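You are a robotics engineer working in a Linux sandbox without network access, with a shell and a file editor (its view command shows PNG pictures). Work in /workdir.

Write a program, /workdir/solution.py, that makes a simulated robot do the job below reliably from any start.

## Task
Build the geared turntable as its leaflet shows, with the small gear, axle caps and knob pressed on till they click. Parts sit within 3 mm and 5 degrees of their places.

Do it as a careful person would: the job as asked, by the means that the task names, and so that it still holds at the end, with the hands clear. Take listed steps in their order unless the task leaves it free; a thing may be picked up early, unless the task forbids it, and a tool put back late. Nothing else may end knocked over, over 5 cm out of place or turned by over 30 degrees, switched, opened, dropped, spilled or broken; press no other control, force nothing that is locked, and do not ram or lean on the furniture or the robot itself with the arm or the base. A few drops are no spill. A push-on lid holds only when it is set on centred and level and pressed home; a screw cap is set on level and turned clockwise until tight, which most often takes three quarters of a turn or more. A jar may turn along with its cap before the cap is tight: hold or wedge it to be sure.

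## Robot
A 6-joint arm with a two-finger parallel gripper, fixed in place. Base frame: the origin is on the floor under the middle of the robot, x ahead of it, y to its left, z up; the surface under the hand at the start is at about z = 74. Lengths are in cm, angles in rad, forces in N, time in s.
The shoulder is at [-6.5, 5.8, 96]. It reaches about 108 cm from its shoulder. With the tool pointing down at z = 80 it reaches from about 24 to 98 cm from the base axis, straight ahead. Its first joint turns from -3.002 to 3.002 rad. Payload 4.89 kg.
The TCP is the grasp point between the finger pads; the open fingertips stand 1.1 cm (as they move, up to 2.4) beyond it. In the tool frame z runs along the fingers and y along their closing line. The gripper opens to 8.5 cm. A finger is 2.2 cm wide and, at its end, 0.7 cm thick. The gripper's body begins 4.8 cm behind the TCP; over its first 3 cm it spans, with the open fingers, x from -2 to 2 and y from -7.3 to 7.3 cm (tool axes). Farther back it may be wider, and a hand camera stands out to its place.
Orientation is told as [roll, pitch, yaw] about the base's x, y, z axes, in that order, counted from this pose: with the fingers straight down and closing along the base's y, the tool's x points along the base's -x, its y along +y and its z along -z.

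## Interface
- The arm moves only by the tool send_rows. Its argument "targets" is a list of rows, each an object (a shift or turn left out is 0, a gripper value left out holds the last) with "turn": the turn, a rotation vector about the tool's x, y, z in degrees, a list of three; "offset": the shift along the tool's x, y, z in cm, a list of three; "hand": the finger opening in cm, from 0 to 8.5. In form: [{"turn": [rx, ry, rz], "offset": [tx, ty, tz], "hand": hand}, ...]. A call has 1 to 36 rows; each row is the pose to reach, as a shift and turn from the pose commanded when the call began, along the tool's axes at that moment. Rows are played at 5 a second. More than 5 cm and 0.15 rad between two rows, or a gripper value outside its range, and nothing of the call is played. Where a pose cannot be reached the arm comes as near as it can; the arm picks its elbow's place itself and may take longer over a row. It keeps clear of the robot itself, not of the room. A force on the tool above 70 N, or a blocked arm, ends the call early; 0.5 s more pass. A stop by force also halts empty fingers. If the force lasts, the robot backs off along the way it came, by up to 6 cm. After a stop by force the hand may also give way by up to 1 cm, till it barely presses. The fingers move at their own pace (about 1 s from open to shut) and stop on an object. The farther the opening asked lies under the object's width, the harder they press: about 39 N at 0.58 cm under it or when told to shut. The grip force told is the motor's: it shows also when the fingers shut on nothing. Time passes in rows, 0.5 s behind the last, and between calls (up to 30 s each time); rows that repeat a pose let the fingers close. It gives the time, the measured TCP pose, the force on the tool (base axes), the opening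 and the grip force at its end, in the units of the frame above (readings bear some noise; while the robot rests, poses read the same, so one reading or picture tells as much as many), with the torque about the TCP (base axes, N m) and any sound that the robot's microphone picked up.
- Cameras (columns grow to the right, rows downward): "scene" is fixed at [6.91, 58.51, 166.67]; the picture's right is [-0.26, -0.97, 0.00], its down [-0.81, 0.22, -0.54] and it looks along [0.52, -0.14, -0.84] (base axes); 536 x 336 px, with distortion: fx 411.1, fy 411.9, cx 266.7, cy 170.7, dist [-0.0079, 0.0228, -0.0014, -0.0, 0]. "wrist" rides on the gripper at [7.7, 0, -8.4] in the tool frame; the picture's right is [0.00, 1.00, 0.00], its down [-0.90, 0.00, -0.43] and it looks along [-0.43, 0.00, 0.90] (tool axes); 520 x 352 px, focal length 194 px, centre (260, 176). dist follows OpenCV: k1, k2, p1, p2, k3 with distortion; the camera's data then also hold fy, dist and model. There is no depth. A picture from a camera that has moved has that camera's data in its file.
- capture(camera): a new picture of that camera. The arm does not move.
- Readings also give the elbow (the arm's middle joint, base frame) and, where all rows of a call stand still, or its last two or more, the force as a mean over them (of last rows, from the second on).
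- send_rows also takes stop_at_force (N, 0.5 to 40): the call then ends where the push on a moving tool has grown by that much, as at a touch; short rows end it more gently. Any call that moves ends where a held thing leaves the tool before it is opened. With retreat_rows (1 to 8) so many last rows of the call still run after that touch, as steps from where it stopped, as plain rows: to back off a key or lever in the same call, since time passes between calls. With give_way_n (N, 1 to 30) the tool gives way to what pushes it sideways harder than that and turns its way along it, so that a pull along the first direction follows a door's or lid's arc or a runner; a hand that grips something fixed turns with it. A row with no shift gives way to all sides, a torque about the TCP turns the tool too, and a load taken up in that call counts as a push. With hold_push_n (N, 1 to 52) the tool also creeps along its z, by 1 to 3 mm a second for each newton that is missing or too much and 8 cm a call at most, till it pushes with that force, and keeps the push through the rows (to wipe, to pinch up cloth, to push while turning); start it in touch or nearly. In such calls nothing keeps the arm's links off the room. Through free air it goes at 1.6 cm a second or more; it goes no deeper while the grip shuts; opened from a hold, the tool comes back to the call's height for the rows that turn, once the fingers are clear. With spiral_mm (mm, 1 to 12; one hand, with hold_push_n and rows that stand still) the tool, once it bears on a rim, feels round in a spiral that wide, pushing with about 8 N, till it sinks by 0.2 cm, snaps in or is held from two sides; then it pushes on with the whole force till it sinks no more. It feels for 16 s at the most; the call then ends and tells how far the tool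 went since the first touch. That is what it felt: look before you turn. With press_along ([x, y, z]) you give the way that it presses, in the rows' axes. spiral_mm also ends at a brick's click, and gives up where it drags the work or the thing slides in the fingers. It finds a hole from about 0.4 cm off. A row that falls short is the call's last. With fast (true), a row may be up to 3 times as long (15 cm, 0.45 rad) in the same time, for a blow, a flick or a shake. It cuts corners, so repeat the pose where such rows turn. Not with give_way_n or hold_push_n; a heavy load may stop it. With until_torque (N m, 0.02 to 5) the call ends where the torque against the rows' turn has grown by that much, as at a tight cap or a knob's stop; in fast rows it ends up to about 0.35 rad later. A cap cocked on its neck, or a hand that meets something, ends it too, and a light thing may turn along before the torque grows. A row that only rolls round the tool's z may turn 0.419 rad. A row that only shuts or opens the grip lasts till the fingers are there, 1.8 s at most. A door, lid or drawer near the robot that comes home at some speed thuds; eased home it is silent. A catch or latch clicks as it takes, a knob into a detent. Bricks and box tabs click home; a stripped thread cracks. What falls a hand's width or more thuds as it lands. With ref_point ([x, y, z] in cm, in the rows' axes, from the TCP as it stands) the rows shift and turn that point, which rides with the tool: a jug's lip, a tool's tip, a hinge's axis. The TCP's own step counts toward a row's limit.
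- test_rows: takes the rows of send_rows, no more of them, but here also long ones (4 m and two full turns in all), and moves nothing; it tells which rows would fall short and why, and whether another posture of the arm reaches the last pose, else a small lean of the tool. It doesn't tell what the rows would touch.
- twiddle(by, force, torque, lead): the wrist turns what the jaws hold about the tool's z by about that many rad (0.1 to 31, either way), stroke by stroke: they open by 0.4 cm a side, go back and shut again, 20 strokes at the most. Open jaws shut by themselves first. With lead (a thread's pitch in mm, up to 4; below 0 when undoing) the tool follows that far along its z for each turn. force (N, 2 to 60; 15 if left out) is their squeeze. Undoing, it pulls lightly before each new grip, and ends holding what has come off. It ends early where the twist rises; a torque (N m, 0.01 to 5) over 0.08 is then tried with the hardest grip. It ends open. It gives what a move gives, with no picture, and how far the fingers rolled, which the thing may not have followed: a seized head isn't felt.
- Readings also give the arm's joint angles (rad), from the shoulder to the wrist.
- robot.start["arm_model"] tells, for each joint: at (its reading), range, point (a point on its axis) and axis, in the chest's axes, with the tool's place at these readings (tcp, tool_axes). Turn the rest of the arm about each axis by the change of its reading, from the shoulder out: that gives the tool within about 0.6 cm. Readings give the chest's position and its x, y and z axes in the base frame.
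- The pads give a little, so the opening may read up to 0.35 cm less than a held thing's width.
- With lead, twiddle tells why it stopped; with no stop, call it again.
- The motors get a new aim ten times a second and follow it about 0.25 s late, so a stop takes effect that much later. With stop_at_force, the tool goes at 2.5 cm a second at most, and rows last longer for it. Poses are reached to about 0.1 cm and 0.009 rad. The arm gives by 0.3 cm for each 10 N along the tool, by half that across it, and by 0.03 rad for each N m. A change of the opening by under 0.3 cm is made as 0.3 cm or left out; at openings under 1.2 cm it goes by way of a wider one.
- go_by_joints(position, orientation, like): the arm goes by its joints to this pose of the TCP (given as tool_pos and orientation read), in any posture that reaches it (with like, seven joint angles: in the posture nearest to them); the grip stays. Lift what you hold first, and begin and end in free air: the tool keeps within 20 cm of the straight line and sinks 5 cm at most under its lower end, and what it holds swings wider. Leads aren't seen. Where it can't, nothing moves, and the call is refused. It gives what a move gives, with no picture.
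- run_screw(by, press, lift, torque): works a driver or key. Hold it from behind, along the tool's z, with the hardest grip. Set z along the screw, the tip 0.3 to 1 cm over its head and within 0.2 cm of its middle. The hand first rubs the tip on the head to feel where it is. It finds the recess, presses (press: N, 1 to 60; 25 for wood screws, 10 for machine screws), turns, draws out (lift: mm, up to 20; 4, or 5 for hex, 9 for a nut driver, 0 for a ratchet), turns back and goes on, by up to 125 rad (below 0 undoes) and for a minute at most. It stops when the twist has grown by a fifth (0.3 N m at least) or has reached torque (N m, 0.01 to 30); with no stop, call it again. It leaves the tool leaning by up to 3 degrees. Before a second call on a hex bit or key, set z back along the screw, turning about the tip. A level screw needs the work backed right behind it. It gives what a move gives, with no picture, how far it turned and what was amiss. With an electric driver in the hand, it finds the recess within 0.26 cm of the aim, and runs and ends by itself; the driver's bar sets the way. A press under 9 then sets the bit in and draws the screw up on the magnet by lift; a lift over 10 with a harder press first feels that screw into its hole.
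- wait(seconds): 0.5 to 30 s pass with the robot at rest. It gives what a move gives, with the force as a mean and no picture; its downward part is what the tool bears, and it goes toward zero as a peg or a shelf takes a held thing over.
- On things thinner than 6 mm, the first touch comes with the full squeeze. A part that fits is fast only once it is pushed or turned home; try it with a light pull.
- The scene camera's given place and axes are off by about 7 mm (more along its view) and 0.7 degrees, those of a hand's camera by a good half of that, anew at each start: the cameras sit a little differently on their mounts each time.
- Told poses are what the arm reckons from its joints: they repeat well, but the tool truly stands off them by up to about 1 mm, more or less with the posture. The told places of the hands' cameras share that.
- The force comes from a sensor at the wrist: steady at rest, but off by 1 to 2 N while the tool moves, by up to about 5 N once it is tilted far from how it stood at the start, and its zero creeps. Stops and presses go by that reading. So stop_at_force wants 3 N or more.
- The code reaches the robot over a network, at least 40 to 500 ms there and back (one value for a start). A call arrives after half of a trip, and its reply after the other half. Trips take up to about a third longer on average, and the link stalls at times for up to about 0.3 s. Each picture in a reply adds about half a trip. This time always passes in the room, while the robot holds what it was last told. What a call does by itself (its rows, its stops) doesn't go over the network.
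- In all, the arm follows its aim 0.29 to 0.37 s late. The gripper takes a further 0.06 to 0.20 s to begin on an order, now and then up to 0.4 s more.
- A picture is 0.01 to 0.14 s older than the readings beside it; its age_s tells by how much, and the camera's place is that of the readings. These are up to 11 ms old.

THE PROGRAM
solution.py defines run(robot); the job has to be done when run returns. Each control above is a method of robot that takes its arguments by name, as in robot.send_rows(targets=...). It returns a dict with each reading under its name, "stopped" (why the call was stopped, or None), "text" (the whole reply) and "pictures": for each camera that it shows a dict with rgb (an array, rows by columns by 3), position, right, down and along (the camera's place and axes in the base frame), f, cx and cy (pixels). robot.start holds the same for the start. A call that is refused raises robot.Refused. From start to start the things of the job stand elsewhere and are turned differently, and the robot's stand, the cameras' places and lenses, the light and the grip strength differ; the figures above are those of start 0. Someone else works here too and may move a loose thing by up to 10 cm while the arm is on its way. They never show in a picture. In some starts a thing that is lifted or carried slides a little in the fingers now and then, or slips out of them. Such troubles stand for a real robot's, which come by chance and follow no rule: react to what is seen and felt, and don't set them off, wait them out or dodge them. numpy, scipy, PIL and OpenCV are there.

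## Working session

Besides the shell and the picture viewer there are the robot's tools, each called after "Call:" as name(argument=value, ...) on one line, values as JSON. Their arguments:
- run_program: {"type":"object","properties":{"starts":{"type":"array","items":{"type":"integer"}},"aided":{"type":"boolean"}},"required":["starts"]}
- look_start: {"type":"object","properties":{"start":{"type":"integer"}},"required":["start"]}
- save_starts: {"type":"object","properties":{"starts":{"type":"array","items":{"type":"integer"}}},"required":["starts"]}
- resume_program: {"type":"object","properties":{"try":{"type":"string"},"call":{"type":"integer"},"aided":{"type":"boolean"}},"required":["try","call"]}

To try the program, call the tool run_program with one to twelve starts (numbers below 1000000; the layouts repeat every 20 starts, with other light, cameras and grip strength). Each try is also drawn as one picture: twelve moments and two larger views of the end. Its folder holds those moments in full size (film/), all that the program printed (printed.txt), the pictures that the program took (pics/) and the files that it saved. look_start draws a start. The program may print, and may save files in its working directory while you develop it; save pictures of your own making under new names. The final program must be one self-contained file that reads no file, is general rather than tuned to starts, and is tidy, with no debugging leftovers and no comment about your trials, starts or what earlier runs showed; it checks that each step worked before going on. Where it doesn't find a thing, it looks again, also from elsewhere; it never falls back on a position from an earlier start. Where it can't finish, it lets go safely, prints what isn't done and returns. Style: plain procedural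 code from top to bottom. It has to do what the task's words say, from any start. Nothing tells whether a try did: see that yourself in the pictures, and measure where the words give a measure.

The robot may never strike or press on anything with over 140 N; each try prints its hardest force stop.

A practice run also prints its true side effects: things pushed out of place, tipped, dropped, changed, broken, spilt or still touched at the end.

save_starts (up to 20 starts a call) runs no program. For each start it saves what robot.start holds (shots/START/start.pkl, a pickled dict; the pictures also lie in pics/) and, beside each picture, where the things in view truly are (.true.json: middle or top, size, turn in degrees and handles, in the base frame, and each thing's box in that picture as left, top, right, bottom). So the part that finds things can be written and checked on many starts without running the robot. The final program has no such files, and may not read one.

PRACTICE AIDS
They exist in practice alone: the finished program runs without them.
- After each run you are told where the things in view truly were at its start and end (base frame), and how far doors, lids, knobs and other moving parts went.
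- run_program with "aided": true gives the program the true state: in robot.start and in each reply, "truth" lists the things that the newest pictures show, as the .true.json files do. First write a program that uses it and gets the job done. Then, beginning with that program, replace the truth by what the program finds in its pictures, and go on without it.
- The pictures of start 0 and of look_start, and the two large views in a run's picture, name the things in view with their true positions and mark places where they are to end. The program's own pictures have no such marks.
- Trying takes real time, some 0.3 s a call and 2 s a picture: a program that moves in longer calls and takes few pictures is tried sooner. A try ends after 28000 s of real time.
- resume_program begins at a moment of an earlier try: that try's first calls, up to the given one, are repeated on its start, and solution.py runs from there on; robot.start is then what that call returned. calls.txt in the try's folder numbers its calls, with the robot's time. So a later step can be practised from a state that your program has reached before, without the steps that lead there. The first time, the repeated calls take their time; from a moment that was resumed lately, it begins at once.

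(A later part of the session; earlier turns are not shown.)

```bash
cd /workdir && cat src/1_vision.py
```

```text
# ---------------------------------------------------------------------------------------------
# Cameras.
# ---------------------------------------------------------------------------------------------
def make_view(picture, mount=np.zeros(6), opening=None):
    """A picture as a pinhole view; a wrist picture comes with the opening of the fingers."""
    u, _, v = np.linalg.svd(np.stack([picture['right'], picture['down'], picture['along']], 1))
    focal = np.array([picture['f'], picture.get('fy', picture['f'])])
    centre = np.array([picture['cx'], picture['cy']]) - 0.5
    rgb = np.asarray(picture['rgb'], np.float32)
    if picture.get('dist') is not None:
        lens = np.array([[focal[0], 0, centre[0]], [0, focal[1], centre[1]], [0, 0, 1]])
        rgb = cv2.undistort(rgb, lens, np.array(picture['dist'], float))
    view = SimpleNamespace(rgb=rgb, focal=focal, centre=centre, told_axes=u @ v,
                           told_origin=np.array(picture['position'], float),
                           free=np.ones(rgb.shape[:2], np.uint8))
    mount_camera(view, mount)
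    if opening is not None:
        mask_hand(view, mount, opening)
    return view


def mount_camera(view, mount):
    """Correct the told camera pose by a shift and a turn in the camera's own axes."""
    view.origin = view.told_origin + view.told_axes @ mount[:3]
    view.axes = view.told_axes @ Rotation.from_rotvec(mount[3:6]).as_matrix()


def mask_hand(view, mount, opening):
    """Mark the pixels that the gripper covers."""
    in_tool = SimpleNamespace(focal=view.focal, centre=view.centre, told_origin=CAMERA,
                              told_axes=np.array([[0, -0.903, -0.43], [1, 0, 0], [0, -0.43, 0.903]]))
    mount_camera(in_tool, mount)
    gap, tip = opening / 2, tip_length(opening)
    sections = [[(1.15, gap, gap + 0.9, tip + 0.1), (1.15, gap, gap + 1.6, tip - 1.9),
                 (1.15, gap, gap + 1.6, tip - 4.0)],
                [(1.9, gap + 0.3, gap + 3.2, tip - 4.0), (2.0, 0.6, 7.3, -7.5)],
                [(2.2, 0.0, 4.0, -5.4), (3.8, 0.0, 4.0, -8.0)]]
    for side in (-1, 1):
        for solid in sections:
            corners = [(x, side * y, z) for half, near, far, z in solid
                       for x in (-half, half) for y in (near, far)]
            paint(view.free, project(in_tool, np.array(corners)), 0)


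def paint(image, pixels, value):
    """Fill the convex hull of some pixels."""
    hull = cv2.convexHull(np.round(np.clip(pixels, -5000, 5000)).astype(np.int32))
    cv2.fillConvexPoly(image, hull, value)


def project(view, points):
    local = (points - view.origin) @ view.axes
    return local[..., :2] / np.maximum(local[..., 2:], 0.5) * view.focal + view.centre


def sample(image, pixels, how=cv2.INTER_LINEAR):
    """Values of an image at an array of pixels; zero outside it."""
    flat = pixels.reshape(-1, pixels.shape[-2], 2).astype(np.float32)
    values = cv2.remap(image, flat, None, how)
    return values.reshape(pixels.shape[:-1] + image.shape[2:])


def in_sight(view, points):
    inner = cv2.erode(view.free, np.ones((3, 3), np.uint8), borderValue=0)
    return sample(inner, project(view, np.atleast_2d(points)), cv2.INTER_NEAREST) > 0


# ---------------------------------------------------------------------------------------------
# Shapes: edge points with their outward normals. The tone of an edge tells whether its inner
# side is the lighter or the darker one, or that any change of colour will do.
# ---------------------------------------------------------------------------------------------
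LIGHT, DARK, ANY = 1, -1, 0
FAINT_FIT, FAIR_FIT, GOOD_FIT = 0.3, 0.46, 0.55


def outline(points, normals, z, tone, side):
    """Edge points; side 1 keeps those that face the camera, -1 those that face away."""
    return np.column_stack([points, np.full(len(points), z), normals,
                            np.tile([tone, side], (len(points), 1))])


def circle(radius, z, count=36, tone=ANY, side=0):
    normals = heading(np.arange(count) * 2 * np.pi / count).T
    return outline(radius * normals, normals, z, tone, side)


def polygon(corners, z, spacing, side=0):
    pieces = []
    for a, b in zip(corners, np.roll(corners, -1, 0)):
        length = np.linalg.norm(b - a)
        steps = np.arange(spacing, length - spacing / 2, spacing)[:, None] / length
        normal = np.array([b[1] - a[1], a[0] - b[0]]) / length
        pieces.append(outline(a + steps * (b - a), np.tile(normal, (len(steps), 1)), z, ANY, side))
    return np.vstack(pieces)


def square(width):
    return np.array([[-1, -1], [1, -1], [1, 1], [-1, 1]]) * width / 2


def toothed(teeth, root, tip, z, side=0):
    """The edge of a spur gear that has a tooth on its x axis."""
    gap = heading(np.pi / teeth)
    points, normals = [(tip - 0.02, 0), root * gap], [(1, 0), gap]
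    for depth, half, slope in ((0.12, 0.125, 0.45), (0.24, 0.17, 0.25), (0.36, 0.19, 0.05)):
        for sign in (-1, 1):
            points.append((tip - depth, sign * half))
            normals.append((np.sin(slope), sign * np.cos(slope)))
    angles = np.arange(teeth) * 2 * np.pi / teeth
    return np.vstack([outline(turned(points, a), turned(normals, a), z, ANY, side) for a in angles])


def shape(outlines, period=None, solids=()):
    """period: the turn after which it looks the same.

    solids: (teeth, root radius, tip radius, top) of the bodies that may hide its edges.
    """
    return SimpleNamespace(edges=np.vstack(outlines), period=period, solids=solids,
                           sizes=[len(o) for o in outlines],  #DBG
                           )


BASE_RIM = [polygon(BASE_CORNERS * 0.997, 0, 0.5, side=-1),
            polygon(BASE_CORNERS, TABLE - DECK, 1.0, side=1)]
SHAPES = {
    'base': shape(BASE_RIM + [circle(7.43, 0, 90, LIGHT), circle(7.22, 0, 90, DARK)], 2 * np.pi),
    'covered base': shape(BASE_RIM, 2 * np.pi),
    'knob': shape([circle(1.16, 1.8, 36, DARK, -1), circle(1.0, 1.82, 36, LIGHT),
                   circle(1.16, 0.0, 36, DARK, 1)]),
    'battery': shape([polygon(square(2.98), 4.0, 0.3, side=-1), polygon(square(2.4), 4.0, 0.2),
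                      polygon(square(2.96), 0.05, 0.3, side=1)], np.pi / 2),
    'sun': shape([toothed(SUN_TEETH, 1.17, 1.7, 1.2), toothed(SUN_TEETH, 1.17, 1.7, 0.0, side=1),
                  circle(0.9, 2.1, 48)], 2 * np.pi / SUN_TEETH,
                 [(SUN_TEETH, 1.17, 1.7, 1.2), (1, 0.95, 0.95, 2.1)]),
    'bearing': shape([circle(0.88, 0.7, 36, DARK), circle(0.59, 0.7, 28, LIGHT), circle(0.4, 0.7, 16)]),
    'planet': shape([toothed(PLANET_TEETH, 1.93, 2.45, 1.1), toothed(PLANET_TEETH, 1.93, 2.45, 0.0, side=1),
                     circle(0.47, 1.1, 24)], 2 * np.pi / PLANET_TEETH,
                    [(PLANET_TEETH, 1.93, 2.45, 1.1)]),
    'cap': shape([circle(0.77, 0.99, 48, side=-1), circle(0.77, 0.0, 48, side=1)]),
    'ring': shape([circle(7.17, 2.92, 120, side=-1), circle(7.19, 0.0, 120, side=1),
                   circle(6.45, 3.0, 120)]),
    'platter': shape([circle(7.06, 1.15, 120, DARK), circle(2.6, 1.15, 48, LIGHT)],
                     solids=[(1, 2.3, 2.3, 2.6)]),
    'rocket': shape([circle(1.47, 0.0, 48, side=1), circle(1.08, 6.15, 48, side=1)]),
}
# Seen from near by, an upright part fits its shape at least so well.
CLEAR_FITS = {'knob': 0.6, 'battery': 0.55, 'sun': 0.61, 'bearing': 0.55, 'planet': 0.55, 'cap': 0.74,
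              'ring': 0.5, 'platter': 0.7, 'rocket': 0.65}
# What only one face of a part has: its outline, whether that face is the top, its least contrast.
MARKS = {'knob': (shape([circle(1.0, 1.8, 36, LIGHT)]), True, 0.05),
         'planet': (shape([circle(1.1, 1.1)]), False, 0.5),
         'cap': (shape([circle(0.4, 1.0, 24, DARK)]), False, 0.85)}


def posed_edges(view, model, pose):
    """The edges of a shape at pose (x, y, z, yaw) that the view shows, with normals in pixels."""
    local = model.edges[:, :3]
    points = turned(local, pose[3]) + pose[:3]
    to_camera = turned(view.origin - points, -pose[3])
    facing = np.sum(model.edges[:, 3:5] * to_camera[:, :2], 1)
    keep = (model.edges[:, 6] * facing >= 0) & in_sight(view, points)
    for teeth, root, tip, top in model.solids:
        rise = (top - local[:, 2]) / to_camera[:, 2]
        for share in (0.25, 0.5, 0.75, 1.0):
            x, y = (local[:, :2] + (share * rise)[:, None] * to_camera[:, :2]).T
            aside = tip * np.abs(wrap(np.arctan2(y, x), 2 * np.pi / teeth))
            keep &= (rise < 1e-3) | (np.hypot(x, y) > np.interp(aside, [0.08, 0.25], [tip, root]) - 0.03)
    tangents = turned(model.edges[:, [4, 3, 2]] * [-1, 1, 0], pose[3])
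    along = project(view, points + 0.01 * tangents) - project(view, points)
    along /= np.linalg.norm(along, axis=1, keepdims=True) + 1e-9
    return SimpleNamespace(local=local[keep], points=points[keep], tone=model.edges[keep, 5],
                           along=along[keep], across=along[keep, ::-1] * [-1, 1],
                           index=np.nonzero(keep)[0],  #DBG
                           )


def contrast(view, pixels, step, tone, how=cv2.INTER_LINEAR):
    """How much the colour changes over a step to both sides of some pixels."""
    change = sample(view.rgb, pixels - step, how) - sample(view.rgb, pixels + step, how)
    return np.where(tone == ANY, np.sqrt(np.mean(change ** 2, -1)), tone * change.mean(-1))


def trace_edges(view, model, pose):
    """Find each edge of a posed shape in the picture, within two pixels."""
    edges = posed_edges(view, model, pose)
    edges.found, edges.clear = project(view, edges.points), np.zeros(len(edges.points), bool)
    edges.glare = np.zeros(len(edges.points))
    if len(edges.points):
        steps = np.arange(-2, 2.01, 0.125)
        pixels = edges.found + steps[:, None, None] * edges.across
        profile = contrast(view, pixels, 0.7 * edges.across, edges.tone, cv2.INTER_CUBIC)
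        peak = profile.argmax(0)
        edges.found = edges.found + steps[peak, None] * edges.across
        edges.clear = (peak > 0) & (peak < len(steps) - 1) & (profile.max(0) > 4)
        inner, outer = (sample(view.rgb, edges.found + way * edges.across) for way in (-1, 1))
        edges.glare = np.tanh((inner - outer).mean(1) / 20)
    return edges


def misfit(view, edges, pose, bloom):
    """Pixels between the posed edges and where they were found; light spreads by bloom pixels."""
    pixels = project(view, turned(edges.local, pose[3]) + pose[:3])
    return np.sum((pixels - edges.found) * edges.across, 1) + bloom * edges.glare


def solve(residuals, spreads):
    """Robust least squares for small corrections, each expected to lie within its spread."""
    x, spreads = np.zeros(len(spreads)), np.array(spreads, float)
    for scale in (10.0, 1.5, 0.7, 0.4, 0.3, 0.3):
        gaps = residuals(x * spreads)
        slopes = np.stack([residuals((x + d) * spreads) - gaps for d in 1e-4 * np.eye(len(x))], 1) / 1e-4
        weighted = slopes.T / (1 + (gaps / scale) ** 2)
        x -= np.linalg.solve(weighted @ slopes + 0.3 * np.eye(len(x)), weighted @ gaps + 0.3 * x)
    return x * spreads


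def fit_shape(view, name, guess, reach=0.5, swing=np.pi, free_z=False):
    """Fit a shape near the pose guess; gives the pose and the share of its edges that agree."""
    model, guess = SHAPES[name], np.array(guess, float)
    pixel = np.linalg.norm(guess[:3] - view.origin) / view.focal[0]
    step = max(0.8 * pixel, reach / 20)
    ticks = step * np.arange(-np.ceil(reach / step), np.ceil(reach / step) + 1)
    shifts = np.array([(x, y, 0) for x in ticks for y in ticks])
    turns = [0.0]
    if model.period:
        span = min(swing, model.period / 2)
        radius = np.linalg.norm(model.edges[:, :2], axis=1).max()
        turns = np.linspace(-span, span, 2 * int(span * radius / step / 1.5) + 1)
    best, pose = -np.inf, guess
    for turn in turns:
        edges = posed_edges(view, model, guess + [0, 0, 0, turn])
        if len(edges.points) < 0.15 * len(model.edges):
            continue
        pixels = project(view, edges.points + shifts[:, None])
        half = max(0.8, 0.6 * step / pixel)
        across = contrast(view, pixels, half * edges.across, edges.tone)
        along = contrast(view, pixels, half * edges.along, ANY)
        scores = ((across - along) / (np.abs(across) + along + 15)).mean(1)
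        if scores.max() > best:
            best, pose = scores.max(), guess + np.append(shifts[scores.argmax()], turn)
    spreads = [1.0, 1.0, 1.0 * free_z, 0.5 * (model.period is not None), 0.3]
    for _ in range(3):
        edges = trace_edges(view, model, pose)
        if edges.clear.sum() < 0.1 * len(model.edges):
            return pose, 0.0
        x = solve(lambda x: misfit(view, edges, pose + x[:4], x[4])[edges.clear], spreads)
        pose = pose + x[:4]
    return pose, float(np.mean(edges.clear & (np.abs(misfit(view, edges, pose, x[4])) < 0.55)))


def battery_top(views, middle, axis):
    """Above zero if the battery's black end lies along an axis, below zero if it lies against it."""
    vote = 0.0
    for view in views:
        green = cv2.blur(colour_maps(view)['green'], (3, 3))
        for way in (1, -1):
            end = middle + way * axis * SIZE['battery'][1] / 2
            facing = way * axis @ (view.origin - end) / np.linalg.norm(view.origin - end)
            if facing > 0.15 and in_sight(view, end)[0]:
                vote += way * facing * (1 - 2 * sample(green, project(view, end[None]))[0])
    return vote


def upturned(view, kind, pose):
    """Whether a part that stands flat shows its underside."""
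    if kind == 'battery':
        return battery_top([view], pose[:3] + UP * SIZE[kind][1] / 2, UP) < 0
    if kind not in MARKS:
        return False
    mark, on_top, least = MARKS[kind]
    edges = trace_edges(view, mark, pose)
    if not len(edges.points):
        return False
    inner, outer = (np.log(sample(view.rgb, edges.found + way * edges.across).clip(0) + 10) for way in (-1.5, 1.5))
    change = np.where(edges.tone == ANY, np.abs(inner - outer).max(1), edges.tone * (inner - outer).mean(1))
    return (np.median(change) > least) != on_top


def plainly_upright(view, kind, pose, quality):
    return quality > CLEAR_FITS[kind] and not upturned(view, kind, pose)


def ring_phase(view, pose):
    """The direction of one of the ring's teeth."""
    angles = np.arange(RING_TEETH * 12) * 2 * np.pi / (RING_TEETH * 12)
    radii = np.array([5.95, 6.05, 6.15])
    flat = pose[:2] + radii[:, None, None] * heading(angles).T
    points = np.dstack([flat, np.full(flat.shape[:2], pose[2] + 1.15)])
    blue = (sample(view.rgb, project(view, points), cv2.INTER_CUBIC) @ [-0.5, 0.0, 0.7]).mean(0)
    waves = ((blue - np.convolve(np.tile(blue, 3), np.ones(12) / 12, 'same')[len(blue):-len(blue)])
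             * np.exp(1j * RING_TEETH * angles)).reshape(RING_TEETH, 12).sum(1)
    shown = in_sight(view, points[1]).reshape(RING_TEETH, 12).all(1)
    shown &= np.roll(shown, 1) & np.roll(shown, -1)
    total = np.sum((waves / (np.abs(waves) + 10))[shown])
    return float(np.angle(total) / RING_TEETH)


def calibrate_mount(sightings):
    """The wrist camera's mounting error and the base's pose, from (view, edges, pose) of the base.

    Also gives the misfit in pixels of the view that agrees least.
    """
    start = np.array([*sightings[-1][2][:2], DECK, sightings[-1][2][3]])

    def gaps(x):
        for view, edges, _ in sightings:
            mount_camera(view, x[:6])
            yield misfit(view, edges, start + x[6:10], x[10])[edges.clear]

    x = solve(lambda x: np.concatenate(list(gaps(x))), [0.2] * 3 + [0.004] * 3 + [5, 5, 0, 1, 0.3])
    return x[:6], start + x[6:10], max(np.median(np.abs(g)) for g in gaps(x))


# ---------------------------------------------------------------------------------------------
# Finding things anywhere in a picture, by their colours against the wood.
# ---------------------------------------------------------------------------------------------
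CELL = 0.25
# For kinds that look alike: (colour, inner radius, outer radius, height, share that has the colour).
PATTERNS = {
    ('ring',): [('blue', 6.4, 7.2, 2.4, 0.6), ('not blue', 0, 4.5, 1.0, 0.85), ('wood', 8.5, 10, 1.5, 0.4)],
    ('platter',): [('dark', 4.0, 6.7, 1.1, 0.7), ('pale', 1.6, 2.3, 2.2, 0.6), ('wood', 8, 9.5, 0.8, 0.5)],
    ('rocket',): [('red', 0, 0.7, 7.1, 0.8), ('plain', 0, 0.8, 4.6, 0.7), ('dark', 0, 1.4, 0.4, 0.35),
                  ('wood', 2.6, 3.6, 0.5, 0.45)],
    ('battery',): [('green', 0, 1.9, 2.6, 0.4), ('not wood', 0, 1.5, 2.2, 0.9), ('wood', 3.4, 4.4, 2.0, 0.45)],
    ('planet',): [('red', 0.7, 2.0, 0.9, 0.85), ('wood', 3.0, 4.0, 0.6, 0.55)],
    ('sun',): [('yellow', 0, 1.5, 1.0, 0.6), ('wood', 2.4, 3.4, 1.0, 0.55)],
    ('cap',): [('red', 0, 0.7, 0.5, 0.8), ('wood', 1.5, 2.3, 0.5, 0.75)],
    ('knob', 'bearing'): [('grey', 0, 1.0, 0.7, 0.7), ('wood', 2.0, 2.8, 0.7, 0.7)],
}


def colour_maps(view):
    """Sort the pixels by their colour relative to the wood around them."""
    logs = np.log(view.rgb.clip(0, 255) + 6)
    tone = np.dstack([logs[..., 0] - logs[..., 1], logs[..., 1] - logs[..., 2], logs[..., 1]])
    a, b, light = tone.transpose(2, 0, 1)
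    wood = (a > 0.0) & (a < 0.32) & (b > 0.13) & (b < 0.6) & (light > 4.3) & (view.free > 0)
    usual = np.median(tone[wood], 0) if wood.sum() > 500 else np.array([0.11, 0.22, 5.1])
    local = usual
    for _ in range(3):
        a, b, light = (tone - local).transpose(2, 0, 1)
        wood = (np.abs(a) < 0.09) & (b > -0.09) & (b < 0.2) & (light > -0.75) & (view.free > 0)
        weight = cv2.blur(wood.astype(np.float32), (41, 41))[..., None]
        local = (cv2.blur(tone * wood[..., None], (41, 41)) + 0.02 * usual) / (weight + 0.02)
    a, b, light = (tone - usual).transpose(2, 0, 1)
    maps = {'red': a > 0.24, 'yellow': (b > 0.3) & (np.abs(a) < 0.24) & (light > -1.2),
            'green': (a < -0.3) & (b > -0.1), 'blue': (b < -0.48) & (a < -0.1)}
    plain = ~(maps['red'] | maps['yellow'] | maps['green'] | maps['blue'])
    maps.update({'crimson': (a > 0.45) & (b < 0.08), 'orange': maps['red'] & (b > -0.1)})
    maps.update({'wood': wood, 'not wood': ~wood, 'not blue': ~maps['blue'], 'plain': plain,
                 'grey': plain & ~wood, 'dark': (light < -0.45) & ~wood & ~maps['blue'],
                 'pale': plain & (light > -0.5)})
    return {name: (mask & (view.free > 0)).astype(np.float32) for name, mask in maps.items()}


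def table_grid(view, cell):
    """Points of the table plane within the arm's range, around where the camera looks."""
    height = view.origin[2] - TABLE
    middle = view.origin[:2] + view.axes[:2, 2] * height / max(-view.axes[2, 2], 0.3)
    low = np.maximum(middle - 1.8 * height, [-40, -112])
    high = np.minimum(middle + 1.8 * height, [112, 112])
    x, y = np.meshgrid(np.arange(low[0], high[0], cell), np.arange(low[1], high[1], cell))
    return np.dstack([x, y, np.full(x.shape, TABLE)])


def body_points(kind, pose, margin=0.0):
    """Points on a cylinder around a part."""
    radius, height = SIZE[kind]
    rim = pose[:2] + (radius + margin) * heading(np.linspace(0, 2 * np.pi, 24)).T
    return np.vstack([np.column_stack([rim, np.full(24, pose[2] + z)]) for z in (0, height)])


def base_points(base, margin=0.0):
    corners = BASE_CORNERS + margin * np.sign(BASE_CORNERS)
    corners = turned(corners, base[3]) + base[:2]
    return np.vstack([np.column_stack([corners, np.full(4, z)]) for z in (TABLE, DECK)])


def find_base(view, name='base'):
    """Search the whole picture for the base; gives its pose and the quality of the fit."""
    cell = 0.5
    grid = table_grid(view, cell) + [0, 0, 2.5]
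    pixels = project(view, grid)
    maps = colour_maps(view)
    solid = sample(maps['not wood'] - maps['wood'], pixels)
    ticks = np.arange(-17, 17.1, cell)
    around = np.dstack(np.meshgrid(ticks, ticks))
    angles = np.arange(0, np.pi, np.pi / 24)
    scores = []
    for angle in angles:
        outside = (np.abs(turned(around, -angle)) - [11.5, 8]).max(2)
        inner, border = outside < 0, (outside > 1) & (outside < 3)
        scores.append(cv2.filter2D(solid, -1, inner / inner.sum() - border / border.sum()))
    score, which = np.max(scores, 0), np.argmax(scores, 0)
    best = (None, 0.0)
    for _ in range(3):
        peak = np.unravel_index(score.argmax(), score.shape)
        if score[peak] < 0.8 or best[1] > 0.7:
            break
        for yaw in angles[which[peak]] + np.array([0, np.pi]):
            pose = np.array([*(grid[peak][:2] - 3.5 * heading(yaw)), DECK, yaw])
            pose, _ = fit_shape(view, name, pose, reach=2.5, swing=0.15)
            best = max(best, fit_shape(view, name, pose, swing=0.02), key=lambda fit: fit[1])
        score[np.linalg.norm(grid - grid[peak], axis=2) < 6] = 0
    return best


def pattern_score(view, grid, maps, unexplained, pattern):
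    """How well the table around each grid point shows a pattern; zero where it doesn't."""
    least, total = np.inf, 0.0
    for colour, inner, outer, z, share in pattern:
        ticks = CELL * np.arange(-int(outer / CELL), int(outer / CELL) + 1)
        radius = np.hypot(*np.meshgrid(ticks, ticks))
        kernel = ((radius >= inner) & (radius <= outer)).astype(np.float32)
        kernel /= kernel.sum()
        pixels = project(view, grid + [0, 0, z])
        shown = cv2.filter2D(sample(unexplained, pixels), -1, kernel)
        has = cv2.filter2D(sample(maps[colour] * unexplained, pixels), -1, kernel)
        has /= np.maximum(shown, 0.6 if colour == 'wood' or outer > 3 else 0.85)
        least, total = np.minimum(least, has / share), total + has
    return np.where(least > 0.85, total, 0)


def find_parts(view):
    """The loose parts that stand on the table in this view; a dark one counts little unless it stands alone."""
    maps = colour_maps(view)
    unexplained = cv2.erode(view.free, np.ones((5, 5), np.uint8)).astype(np.float32)
    grid = table_grid(view, CELL)
    to_camera = view.origin - grid
    usable = np.linalg.norm(to_camera[..., :2], axis=2) < 1.5 * to_camera[..., 2]
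    found, dark_blobs = [], find_blobs(view, 'knob')
    for kinds, pattern in PATTERNS.items():
        score = pattern_score(view, grid, maps, unexplained, pattern) * usable
        for _ in range(10):
            peak = np.unravel_index(score.argmax(), score.shape)
            if score[peak] <= 0:
                break
            near = np.linalg.norm(grid - grid[peak], axis=2) < 1.5 * SIZE[kinds[0]][0]
            guess = [*grid[near & (score > 0.97 * score[peak])].mean(0), 0.0]
            score[near] = 0
            fits = {kind: fit_shape(view, kind, guess, reach=1.2) for kind in kinds}
            kind = max(fits, key=lambda k: fits[k][1])
            pose, quality = fits[kind]
            if len(kinds) > 1 and all(apart(blob.place, pose) > 1.5 for blob in dark_blobs):
                quality = min(quality, FAINT_FIT + 0.1 * quality)
            if quality > (GOOD_FIT if kind in ('cap', 'rocket', 'platter') else FAINT_FIT):
                found.append(SimpleNamespace(kind=kind, pose=pose, quality=quality))
                paint(unexplained, project(view, body_points(kind, pose, 0.2)), 0)
    return found


# ---------------------------------------------------------------------------------------------
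# Strays: parts that have fallen and may lie anyhow.
# ---------------------------------------------------------------------------------------------
# The colour that tells a part, and the convex profile of what has it, as (radius, height) pairs.
BODIES = {'knob': ('not wood', [(1.18, 0), (1.18, 1.8)]),
          'battery': ('green', [(2.12, 0), (2.12, 4.0)]),
          'sun': ('yellow', [(1.62, 0), (1.62, 1.2), (0.9, 2.1)]),
          'bearing': ('not wood', [(1.1, 0), (1.1, 0.7)]),
          'planet': ('orange', [(2.38, 0), (2.38, 1.1)]),
          'cap': ('crimson', [(0.78, 0), (0.78, 1.0)]),
          'ring': ('blue', [(7.2, 0), (7.2, 3.0)]),
          'platter': ('pale', [(2.6, 1.15), (2.2, 2.6)]),
          'rocket': ('red', [(1.15, 0.9), (1.1, 6.2), (0.9, 7.0), (0.55, 7.8), (0.1, 8.5)])}
DIRECTIONS = heading(np.arange(32) * np.pi / 16)


def hull_points(kind):
    """The corners of a part's convex hull, about its middle."""
    count = 4 if kind == 'battery' else 32
    rim = heading((np.arange(count) + 0.5) * 2 * np.pi / count).T
    return np.vstack([np.column_stack([radius * rim, np.full(count, z - SIZE[kind][1] / 2)])
                      for radius, z in BODIES[kind][1]])


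def find_blobs(view, kind):
    """Patches of a part's colour that have about its size; the rocket's are its nose and fins."""
    maps, colour = colour_maps(view), BODIES[kind][0]
    mask = maps[colour].astype(np.uint8)
    mask = cv2.morphologyEx(mask, cv2.MORPH_OPEN, np.ones((2, 2))) & mask if kind == 'rocket' else mask
    height = view.origin[2] - TABLE
    bridge = int(7.0 * view.focal[0] / height) if kind == 'rocket' else 3
    _, labels, boxes, _ = cv2.connectedComponentsWithStats(cv2.dilate(mask, np.ones((bridge, bridge))))
    size, blobs = 2 * np.linalg.norm(hull_points(kind), axis=1).max(), []
    for label in 1 + np.nonzero(boxes[1:, cv2.CC_STAT_AREA] > 40)[0]:
        patch = mask * (labels == label)
        if colour == 'not wood' and maps['plain'][patch > 0].mean() < 0.6:
            continue
        pixels = cv2.convexHull(cv2.findNonZero(patch))[:, 0].astype(np.float32)
        middle, radius = cv2.minEnclosingCircle(pixels)
        ray = view.axes @ np.append((middle - view.centre) / view.focal, 1.0)
        depth = (1.5 - height) / min(ray[2], -1e-3)
        if 0.4 < 2 * radius * depth / view.focal[0] / size < 1.8 and depth < 1.8 * height:
            blobs.append(SimpleNamespace(pixels=pixels, place=view.origin + depth * ray))
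    return blobs


def resting_tilts(kind):
    """The tilts at which a part lies still on a level top."""
    rise = np.diff(BODIES[kind][1], axis=0)
    return [0.0, *np.arctan2(rise[:, 1], rise[:, 0]), np.pi]


def fit_stray(kind, sightings):
    """Fit a part's hull to its outlines in several views, given as (view, blob).

    Gives its middle, its axes and the misfit in pixels. A pose in which it rests on the table or
    the deck is preferred, unless another fits much better.
    """
    hull, outlines = hull_points(kind), []
    for view, blob in sightings:
        reach = blob.pixels @ DIRECTIONS
        beyond = blob.pixels[reach.argmax(0)] + 2 * DIRECTIONS.T
        outlines.append((view, reach.max(0), sample(view.free, beyond[None], cv2.INTER_NEAREST)[0] > 0))

    def gaps(middle, rotation, bloom):
        points = middle + rotation.apply(hull)
        return np.concatenate([((project(view, points) @ DIRECTIONS).max(0) + bloom - reach)[shown]
                               for view, reach, shown in outlines])

    starts = [(tilt, 0.3) for tilt in np.radians([10, 50, 90, 130, 170])]
    starts += [(tilt, 0.0) for tilt in resting_tilts(kind) if kind not in ('platter', 'rocket')]
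    fits = []
    for tilt, play in starts:
        for yaw in np.arange(6) * np.pi / 3:
            middle = np.mean([blob.place for _, blob in sightings], 0)
            rotation = Rotation.from_euler('yz', [tilt, yaw])
            for _ in range(2):
                x = solve(lambda x: gaps(middle + x[:3], Rotation.from_rotvec(x[3:6]) * rotation, x[6]),
                          [2.0, 2.0, 2.0, play, play, 0.3, 0.3])
                middle, rotation = middle + x[:3], Rotation.from_rotvec(x[3:6]) * rotation
            error = np.minimum(np.abs(gaps(middle, rotation, x[6])), 3).mean()
            foot = middle[2] + rotation.apply(hull)[:, 2].min()
            afloat = min(foot - TABLE, foot - DECK, key=abs)
            if not play and abs(afloat) < 0.5:
                fits.append((error + 0.3 * abs(afloat), middle - afloat * UP, rotation.as_matrix(), error))
            else:
                fits.append(((1.6 if play else 1.2) * error + 0.25, middle, rotation.as_matrix(), error))
    log_fits(fits)  #DBG
    return min(fits, key=lambda fit: fit[0])[1:]
```

```bash
cd /workdir && cat src/2_motion.py; sed -n 1,330p src/3_steps.py
```

```text
# ---------------------------------------------------------------------------------------------
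# Moving the arm. The tool's orientation is a yaw about the vertical and an outward lean.
# ---------------------------------------------------------------------------------------------
SWIVEL = np.array([6.0, 0.0])
CRUISE = TABLE + 9.7
arm = SimpleNamespace(robot=None, reply=None, pos=None, rot=None, yaw=0.0, lean=0.0, opening=OPEN,
                      mount=np.zeros(6), held=None, clicked=False, lost_at=None, ground=[])


class Setback(Exception):
    """A step did not work out."""


def note(reply):
    """Take over the readings of a reply."""
    arm.reply = reply
    arm.pos = np.array(reply['tool_pos'], float)
    arm.rot = Rotation.from_euler('xyz', reply['orientation']).as_matrix() @ TOOL_DOWN
    by_joints = reply['joint angles'][0] - reply['joint angles'][-1]
    arm.yaw = by_joints + wrap(reply['orientation'][2] - by_joints)
    arm.lean = -reply['orientation'][1]
    arm.opening = reply['grip_width']
    heard = str(reply.get('heard'))
    arm.clicked = (arm.clicked or 'snap' in heard) and 'pop' not in heard
    log_reply(reply)  #DBG


def tool_axes(yaw, lean=0.0):
    return Rotation.from_euler('yz', [-lean, yaw]).as_matrix() @ TOOL_DOWN


def azimuth(xy):
    return float(np.arctan2(xy[1] - SWIVEL[1], xy[0] - SWIVEL[0]))


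def within_reach(pos, yaw, lean):
    """Whether the elbow stays well bent at this pose."""
    wrist = pos - 24.2 * tool_axes(yaw, lean)[:, 2]
    out = np.sqrt(max(np.sum((wrist[:2] - SWIVEL) ** 2) - 13.3 ** 2, 0.0)) - 10.0 * np.cos(lean)
    return 15.0 < out and np.hypot(out, wrist[2] - 96.0) < 79.3


def off_ground(xy, *more):
    """How far a place lies outside the part of the table over which the kit is spread."""
    hull = cv2.convexHull(np.array([*arm.ground, *more], np.float32))
    return -cv2.pointPolygonTest(hull, (float(xy[0]), float(xy[1])), True)


def row(shift=(0, 0, 0), rot=None):
    """A row for a shift in base axes and for new tool axes."""
    turn = Rotation.from_matrix(arm.rot.T @ (arm.rot if rot is None else rot))
    return {'offset': (arm.rot.T @ shift).tolist(), 'turn': np.degrees(turn.as_rotvec()).tolist()}


def path(pos, yaw, lean, shares):
    """Rows at some shares of the straight way to a pose."""
    return [row(s * (pos - arm.pos), tool_axes(arm.yaw + s * (yaw - arm.yaw), arm.lean + s * (lean - arm.lean)))
            for s in shares]


def best_plan(plans):
    """The cheapest of some plans (cost, TCP, yaw, lean, ...) that keeps the arm off the robot's body, or None."""
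    while plans:
        _, pos, yaw, lean, *more = min(plans, key=lambda plan: plan[0])
        rows = path(pos, yaw, lean, (0.25, 0.5, 0.75, 1.0))
        if apart(pos, SWIVEL) > 45 or not arm.robot.test_rows(targets=rows).get('would fall short'):
            return pos, yaw, lean, *more
        dbg(' UNREACHABLE', pos, yaw, lean)  #DBG
        plans = [plan for plan in plans if plan[3] != lean or abs(plan[2] - yaw) > 0.2]
    return None


def send(rows, **options):
    """Play rows, and notice if the held part slips."""
    note(arm.robot.send_rows(targets=rows, **options))
    if arm.held and (arm.opening < arm.held.width - 0.4 or cut_short()):
        note(arm.robot.wait(seconds=1.0))
        arm.held.width, arm.held.sag = arm.opening, arm.held.sag + 1.0
        if arm.opening < 0.4:
            arm.held, arm.lost_at = None, arm.pos
        raise Setback('it slipped in the fingers' if arm.held else 'it slipped out of the fingers')


def cut_short():
    return 'left the tool' in str(arm.reply['stopped'])


def move(pos, yaw=None, lean=None, hand=None, stride=3.0, **options):
    """Go straight to a pose, easing in and out; the last row lets the arm settle."""
    yaw = arm.yaw if yaw is None else yaw
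    lean = arm.lean if lean is None else lean
    if abs(yaw - arm.yaw) > 2.6:
        move((arm.pos + pos) / 2, (arm.yaw + yaw) / 2, (arm.lean + lean) / 2, hand, stride, **options)
    count = max(np.linalg.norm(pos - arm.pos) / stride, np.hypot(yaw - arm.yaw, lean - arm.lean) / 0.09)
    count = int(np.clip(np.ceil(count), 1, 35))
    steps = np.minimum(np.arange(1, count + 2) / count, 1.0)
    rows = path(pos, yaw, lean, steps ** 2 * (3 - 2 * steps))
    if hand is not None:
        rows[0]['hand'] = float(hand)
    send(rows, **options)
    if cut_short():
        move(pos, yaw, lean, hand, stride, **options)


def shift_by(shift, stride=3.0, **options):
    """Shift the tool without turning it."""
    count = int(np.clip(np.ceil(np.linalg.norm(shift) / stride), 1, 36))
    send([row(np.array(shift, float) * (i + 1) / count) for i in range(count)], **options)


def set_hand(opening):
    send([{'hand': float(np.clip(opening, 0, OPEN))}])


def lowest_drop():
    """How far the fingertips, or what they hold, hang below the TCP."""
    return max(2.5, arm.held.sag - (arm.rot @ arm.held.offset)[2] if arm.held else 0.0)


def rise():
    """Go straight up until everything on the table is cleared."""
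    if arm.pos[2] < CRUISE + lowest_drop() - 0.3:
        move([*arm.pos[:2], CRUISE + lowest_drop()], stride=2.0)


def travel(pos, yaw, lean=0.0, hand=None):
    """Go to a pose at cruising height or above; away from the kit there may be walls, so go by touch."""
    rise()
    if off_ground(pos, SWIVEL) < 5.0:
        move(pos, yaw, lean, hand)
        return
    before = arm.pos, arm.yaw, arm.lean
    dbg('BY TOUCH', pos, off_ground(pos, SWIVEL))  #DBG
    move(pos, yaw, lean, hand, stop_at_force=10)
    if arm.reply['stopped']:
        move(*before)
        raise Setback('something is in the way')


def look():
    """A wrist view, with the hand and what it holds masked out."""
    reply = arm.robot.capture(camera='wrist')
    DBG.truth = reply.get('truth', [])  #DBG
    picture = reply['pictures']['wrist']
    picture['position'] = arm.pos + arm.rot @ CAMERA
    log_picture(picture)  #DBG
    return make_view(picture, arm.mount, arm.opening)


def hand_points(opening):
    """Points on the outside of the hand and wrist, in the tool frame."""
    gap, tip = opening / 2, tip_length(opening)
    across = np.linspace(-1, 1, 5)
    outer = [(1.1, gap, tip), (1.1, gap + 0.75, tip), (1.1, gap + 1.2, tip - 1.0),
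             (1.1, gap + 1.6, tip - 1.9), (1.4, gap + 1.9, tip - 3.4), (1.9, gap + 3.0, tip - 4.3),
             (2.0, 7.3, -5.5), (2.2, 3.5, -4.8), (2.2, 0.0, -4.8)]
    points = [(half * x, side * y, z) for half, y, z in outer for x in across for side in (-1, 1)]
    points += [(x, 2.4 * y, z) for x, z in ((4.0, -7.5), (6.0, -7.3), (9.8, -7.0)) for y in across]
    points += [(radius * x, radius * y, z) for radius, z in ((3.8, -9.0), (4.5, -14.0), (6.0, -19.0), (6.0, -28.0))
               for x, y in heading(np.arange(8) * np.pi / 4).T]
    return np.array(points)


def gaps_to(point, obstacles):
    """The level distances from a point to upright cylinders (x, y, radius, top)."""
    return np.linalg.norm(obstacles[:, :2] - point[:2], axis=1) - obstacles[:, 2]


def clearance(pos, yaw, lean, opening, obstacles):
    """The hand's least distance from upright cylinders, 2 cm at most."""
    points = pos + hand_points(opening) @ tool_axes(yaw, lean).T
    span = np.linalg.norm(points[:, :2] - pos[:2], axis=1).max() + 2.0
    obstacles = obstacles[(obstacles[:, 3] > points[:, 2].min()) & (gaps_to(pos, obstacles) < span)]
    aside = np.linalg.norm(points[:, None, :2] - obstacles[:, :2], axis=2) - obstacles[:, 2]
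    return float(np.maximum(aside, points[:, 2:] - obstacles[:, 3]).min(initial=2.0))


# ---------------------------------------------------------------------------------------------
# Keeping track of the base, of what is mounted on it and of the loose parts.
# ---------------------------------------------------------------------------------------------
SURVEY_HEIGHT = TABLE + 30.0
room = SimpleNamespace(base=None, mounted=[], loose=[], mistaken=[])


def on_base(spot, height=0.0):
    """The pose of a place on the base."""
    return np.array([*(room.base[:2] + turned(spot, room.base[3])), DECK + height, room.base[3]])


def among(thing, others):
    return any(thing.kind == other.kind and apart(thing.pose, other.pose) < 1.0 + SIZE[thing.kind][0]
               for other in others)


def mounted_parts():
    return [(kind, on_base(spot, SEAT[kind])) for kind, spot in room.mounted]


def top_cover():
    """The uppermost disc that hides the deck, if any."""
    return next((kind for kind, _ in reversed(room.mounted) if kind in ('ring', 'platter')), None)


def obstacles():
    """Everything on the table as upright cylinders (x, y, radius, top)."""
    parts = mounted_parts() + [(thing.kind, thing.pose) for thing in room.loose]
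    bodies = [(*pose[:2], SIZE[kind][0], pose[2] + SIZE[kind][1]) for kind, pose in parts]
    pins = [(*on_base(spot)[:2], 0.4, DECK + 2.0) for spot in (*AXLES, KNOB_SHAFT)]
    deck = [(*on_base((x, y))[:2], 1.1, DECK) for x in np.linspace(-7, 14, 22) for y in np.linspace(-7, 7, 15)]
    return np.array(bodies + pins + deck)


def held_pose():
    return np.append(arm.pos + arm.rot @ arm.held.offset, arm.yaw + arm.held.turn)


def held_outline():
    points = body_points(arm.held.kind, held_pose(), 0.1)
    if arm.held.kind == 'platter':
        points[:, 2] = np.minimum(points[:, 2], held_pose()[2] + 1.2)
    return points


def without(view, bodies):
    """A copy of the view in which some bodies, given as points, are masked out."""
    view = SimpleNamespace(**{**vars(view), 'free': view.free.copy()})
    for points in bodies:
        paint(view.free, project(view, points), 0)
    return view


def scan(view):
    """Bring the list of loose parts up to date with a view."""
    view = without(view, [base_points(room.base, 0.4)] + [body_points(*part, 0.2) for part in mounted_parts()])
    found = [thing for thing in find_parts(view)
             if off_ground(thing.pose) < (35 if thing.quality > FAIR_FIT else 12) and apart(thing.pose, SWIVEL) < 110]
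    for thing in room.loose:
        plain_to_see = (np.linalg.norm(thing.pose[:3] - view.origin) < 30
                        and in_sight(view, body_points(thing.kind, thing.pose, 2.0)).all())
        if not plain_to_see and not among(thing, found):
            found.append(thing)
    room.loose = [thing for thing in found if not among(thing, room.mistaken)]
    log_map()  #DBG


def survey(radius):
    """Look over the table along an arc around the robot, as far to each side as parts lie; gives the views."""
    room.mistaken = [thing for thing in room.mistaken if thing.quality < FAIR_FIT]
    views = []
    for way in (1, -1):
        angle = azimuth(room.base) + (0.05 if way > 0 else -0.3)
        while True:
            travel([*(SWIVEL + radius * heading(angle)), SURVEY_HEIGHT], angle, hand=0.0)
            views.append(look())
            scan(views[-1])
            arm.ground += [thing.pose[:2] for thing in room.loose if thing.quality > 0.5]
            left = max(way * (azimuth(xy) - angle) for xy in arm.ground)
            if left < 0.1:
                break
            angle += way * min(left, 0.38)
    return views


def look_over(place, height, opening, turn=0.0, beyond=2.0):
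    """A view of a place, with the TCP at some height over the table and a little beyond the place."""
    yaw = azimuth(place) + turn
    xy = place[:2] + beyond * heading(yaw)
    xy = SWIVEL + np.clip(apart(xy, SWIVEL), 33.0, UPRIGHT_REACH) * heading(azimuth(xy))
    travel([*xy, TABLE + height], yaw, hand=opening)
    return look()


def search_base():
    """Find the base in the scene camera's picture, or else by sweeping the hand over the table."""
    name = 'covered base' if top_cover() else 'base'
    pose, quality = find_base(make_view(arm.robot.capture(camera='scene')['pictures']['scene']), name)
    DBG.calls += 1  #DBG
    for angle in azimuth(arm.pos) + np.array([0, 0.6, -0.6, -1.2, 1.2]):
        if quality > 0.45:
            break
        travel([*(SWIVEL + 50 * heading(angle)), SURVEY_HEIGHT], angle)
        pose, quality = find_base(look(), name)
    if quality <= 0.45:
        raise Setback('the base is not to be seen')
    room.base = pose


def fit_deck(view, guess):
    """Fit the base in the view of a camera whose height is not known well."""
    best = (guess, 0.0)
    for height in (0.0, 0.7, -0.7, 1.4, -1.4):
        fit = fit_shape(view, 'base', guess + [0, 0, height, 0], reach=3.0, swing=0.06, free_z=True)
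        best = max(best, fit, key=lambda fit: fit[1])
        if best[1] > 0.8:
            break
    return best


def calibrate():
    """Look at the base from several sides to learn just how the wrist camera is mounted."""
    sightings = []
    for turn, back, height in ((0, 0, 28), (-1.7, 1, 23), (-1.2, 5, 12.5), (0.6, 1, 12.5), (1.7, 4, 16)):
        yaw = azimuth(room.base) - 0.2 + turn
        travel([*(room.base[:2] + back * heading(yaw)), TABLE + height], yaw, hand=2.0)
        view = look()
        pose, quality = fit_deck(view, room.base)
        dbg('CALVIEW', pose, quality)  #DBG
        if quality < GOOD_FIT:
            raise Setback('it is not where it was')
        sightings.append((view, trace_edges(view, SHAPES['base'], pose), pose))
        room.base = np.array([*pose[:2], DECK, pose[3]])
        if len(sightings) == 1:
            arm.mount, room.base, _ = calibrate_mount(sightings)
    mount, base, worst = calibrate_mount(sightings)
    dbg('CAL', mount, base, worst)  #DBG
    if worst > 0.5:
        raise Setback('the views of it disagree')
    arm.mount, room.base = mount, base


# ---------------------------------------------------------------------------------------------
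# Taking a part from the table.
# ---------------------------------------------------------------------------------------------
# The width between the pads, and the height of the fingertips over the part's foot.
GRIPS = {'knob': (2.4, 0.3), 'battery': (3.0, 1.9), 'sun': (3.3, 0.2), 'bearing': (2.2, 0.15),
         'planet': (4.85, 0.2), 'cap': (1.58, 0.15), 'ring': (0.85, 1.45), 'platter': (4.3, 1.25),
         'rocket': (2.5, 3.4)}
RING_WALL = 6.78
SPARE = 1.3
UPRIGHT_REACH = 85.0


def grasp_point(kind, pose, yaw, lean):
    """Where the TCP has to be to take a part; the ring is taken by its wall."""
    width, height = GRIPS[kind]
    xy = pose[:2] + (RING_WALL * heading(yaw + np.pi / 2) if kind == 'ring' else 0)
    return np.array([*xy, pose[2] + height + 1.1 * np.sin(lean)]) - tip_length(width) * tool_axes(yaw, lean)[:, 2]


def plan_grasp(thing):
    """The pose of the tool that keeps the hand clear; it leans only to reach far."""
    kind, pose, others = thing.kind, thing.pose, obstacles()
    outward = azimuth(pose)
    yaws = outward + np.arange(-2.0, 2.01, 0.125)
    period = SHAPES[kind].period
    if period:
        yaws += wrap(pose[3] + (period / 2 if kind == 'sun' else 0) - yaws, period)
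    plans = []
    for yaw in yaws:
        for lean in (0.0, 0.15, 0.25, 0.35, 0.45, 0.55):
            pos = grasp_point(kind, pose, yaw, lean)
            if within_reach(pos + [0, 0, 10], yaw, lean):
                gap = clearance(pos, yaw, lean, GRIPS[kind][0] + SPARE, others)
                turn_cost = 0.15 if apart(pose, SWIVEL) < UPRIGHT_REACH or kind == 'ring' else 1.0
                cost = 3 * max(0, 1.0 - gap) + turn_cost * abs(yaw - outward) + 2 * lean + 0.5 * (lean > 0)
                plans.append((cost, pos, yaw, lean))
                break
    plan = best_plan(plans)
    if not plan:
        room.mistaken.append(thing)
        raise Setback('it is out of reach')
    return plan


def seek(kind):
    """One of the listed parts of a kind, made sure of from above; None if there is none."""
    for _ in range(8):
        things = [thing for thing in room.loose if thing.kind == kind]
        if not things:
            break
        listed = max(things, key=lambda thing: min(thing.quality, 0.6) - 0.001 * apart(thing.pose, room.base))
        room.loose = [other for other in room.loose if other is not listed]
        view = look_over(listed.pose, 13.7 + 0.5 * SIZE[kind][0], GRIPS[kind][0] + SPARE)
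        scan(view)
        seen = among(listed, room.loose)
        pose, quality = fit_shape(view, kind, listed.pose, reach=1.5)
        dbg('SEEK', kind, listed.pose, pose, seen, quality)  #DBG
        if quality < FAINT_FIT:
            continue
        room.loose = [other for other in room.loose if apart(other.pose, pose) > SIZE[kind][0]]
        thing = SimpleNamespace(kind=kind, pose=pose, quality=quality, inspected=False)
        if plainly_upright(view, kind, pose, quality):
            return thing
        stray = stand_up(kind, pose[:3])
        if stray:
            return stray
        if seen and quality > FAIR_FIT:
            if gaps_to(pose, obstacles()).min() > SIZE[kind][0] + 1.5:
                return thing
            drag_out(kind, pose[:3] + UP * SIZE[kind][1] / 2, SIZE[kind][1] / 2)
            raise Setback('it was hemmed in')
        room.mistaken.append(thing)
    return None


def drag_out(kind, middle, half_height):
    """Draw a part that is hemmed in toward the open, with the shut fingertips on its top."""
    others, radius = obstacles(), SIZE[kind][0]
    in_the_way = others[others[:, 3] > middle[2] - half_height + 0.5]
    best = (np.inf,)
    for way in DIRECTIONS.T[::2]:
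        tight = sum(max(0, radius + 1.5 - gaps_to(middle[:2] + step * way, in_the_way).min(initial=99)) ** 2
                    for step in (0.7, 1.5, 3.0))
        for offset in (RING_WALL,) if kind == 'ring' else (0.0, 0.4, 0.8, 1.2):
            pos = np.array([*(middle[:2] + offset * way), middle[2] + half_height + tip_length(0)])
            for turn in (0.0, 0.4, -0.4, 0.8, -0.8, 1.2, -1.2, 1.6):
                yaw, cost = azimuth(middle) + turn, tight + 0.5 * offset + 0.1 * abs(turn)
                if cost < best[0] and within_reach(pos + 5 * UP, yaw, 0.0):
                    cost += 10 * max(0, 0.3 - clearance(pos - 0.3 * UP, yaw, 0.0, 0.0, others))
                    best = min(best, (cost, pos, yaw, way), key=lambda plan: plan[0])
    arm.lost_at = middle
    if len(best) == 1:
        raise Setback('it is out of reach')
    _, pos, yaw, way = best
    dbg('DRAG', kind, middle, pos, yaw, way, best[0], clearance(pos - 0.3 * UP, yaw, 0.0, 0.0, others))  #DBG
    travel([*pos[:2], max(CRUISE + 2.5, pos[2] + 3.0)], yaw, hand=0.0)
    move(pos + 1.5 * UP, stride=1.0, stop_at_force=6)
    shift_by(-(1.7 + half_height) * UP, stride=0.15, stop_at_force=3.5)
    dbg(' touched', arm.pos - pos, arm.reply['stopped'])  #DBG
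    if arm.reply['stopped']:
        shift_by(-0.15 * UP)
        shift_by([*(3.0 * way), 0], stride=0.4, stop_at_force=15)
        arm.lost_at = middle + [*(2.0 * way), 0]
    rise()


def take(thing):
    """Grip a part, measure how it sits between the fingers and lift it."""
    kind, (width, height) = thing.kind, GRIPS[thing.kind]
    pos, yaw, lean = plan_grasp(thing)
    dbg('TAKE', kind, thing.pose, 'yaw', yaw, 'lean', lean, 'gap', clearance(pos, yaw, lean, width + SPARE, obstacles()))  #DBG
    middle = thing.pose[:3] + UP * SIZE[kind][1] / 2
    if clearance(pos, yaw, lean, width + SPARE, obstacles()) < 0:
        drag_out(kind, middle, SIZE[kind][1] / 2)
        raise Setback('it was hemmed in')
    travel([*pos[:2], CRUISE + 2.5], yaw, lean, width + SPARE)
    move(pos + [0, 0, SIZE[kind][1] - height + 1.0], stride=1.0, stop_at_force=8)
    view = look()
    pose, quality = fit_shape(view, kind, thing.pose, reach=0.5, swing=0.1)
    dbg(' near', pose - thing.pose, quality)  #DBG
    fits = quality > FAINT_FIT if thing.inspected else plainly_upright(view, kind, pose, quality)
    if arm.reply['stopped'] or not fits:
        room.mistaken.append(thing)
        arm.lost_at = thing.pose[:3]
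        raise Setback('it does not stand where it was seen')
    pos = grasp_point(kind, pose, yaw, lean)
    move([*pos[:2], arm.pos[2]], yaw, lean)
    shift_by(pos - arm.pos, stride=0.5, stop_at_force=6)
    if arm.pos[2] > pos[2] + 0.3:
        drag_out(kind, middle, SIZE[kind][1] / 2)
        raise Setback('the fingers met something')
    set_hand(0)
    view = look()
    across = arm.rot[:2, 1]
    pose[:2] += across * np.dot(across, arm.pos[:2] - pos[:2])
    gripped, quality = fit_shape(view, kind, pose, reach=0.3, swing=0.1)
    dbg(' gripped', arm.rot.T @ (gripped - pose)[:3], (gripped - pose)[3], quality, 'w', arm.opening)  #DBG
    if abs(arm.opening - width) > 0.3 or quality < FAINT_FIT:
        set_hand(width + SPARE)
        arm.lost_at = pose[:3]
        raise Setback('the grip missed')
    if kind == 'ring':
        gripped[3] = ring_phase(view, gripped)
    arm.held = SimpleNamespace(kind=kind, width=arm.opening, sag=0.0, turn=gripped[3] - arm.yaw,
                               offset=arm.rot.T @ (gripped[:3] - arm.pos))
    arm.ground.append(gripped[:2])
    rise()


def let_go():
    """Open the fingers a little and rise."""
    arm.held = None
    set_hand(arm.opening + 1.0)
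    rise()


def free_place(lean):
    """A near place among the other things with room for the held part and the hand, and the yaw there."""
    others, radius = obstacles(), max(SIZE[arm.held.kind][0], arm.held.sag)
    best = (np.inf, None, None)
    for xy in np.dstack(np.meshgrid(np.arange(-30, 100, 2.0), np.arange(-90, 90, 2.0))).reshape(-1, 2):
        if not 42 < apart(xy, SWIVEL) < UPRIGHT_REACH or off_ground(xy) > 0:
            continue
        gap = gaps_to(xy, others).min() - radius
        place_cost = 0.02 * apart(xy, held_pose()) + 0.1 * max(0, 5.0 - gap) ** 2 + 20 * max(0, 1.0 - gap)
        for turn in np.array([0, 1, -1, 2, -2, 3, -3]) * (0.2 if lean < -0.5 else 0.5):
            yaw = azimuth(xy) + turn
            pos = np.array([*xy, TABLE + min(arm.held.sag, 1.0)]) - tool_axes(yaw, lean) @ arm.held.offset
            cost = place_cost + 0.15 * abs(turn)
            if cost < best[0] and within_reach(pos + [0, 0, 10], yaw, lean):
                wrist = pos - 25.0 * tool_axes(yaw, lean)[:, 2]
                outside = max(0, off_ground(wrist)) * (lean < -0.5)
                room_left = clearance(pos, yaw, lean, arm.opening + 1.0, others)
                cost += 2.0 - room_left + 20 * max(0, 0.5 - room_left) + 0.3 * outside
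                best = min(best, (cost, xy, yaw), key=lambda plan: plan[0])
    if best[1] is None:
        raise Setback('there is no room to set it down')
    dbg(' place cost', best[0])  #DBG
    return best[1:]


def put_down(lean):
    """Set the held part down on the table with the tool at this lean."""
    xy, yaw = free_place(lean)
    kind, sag = arm.held.kind, arm.held.sag
```

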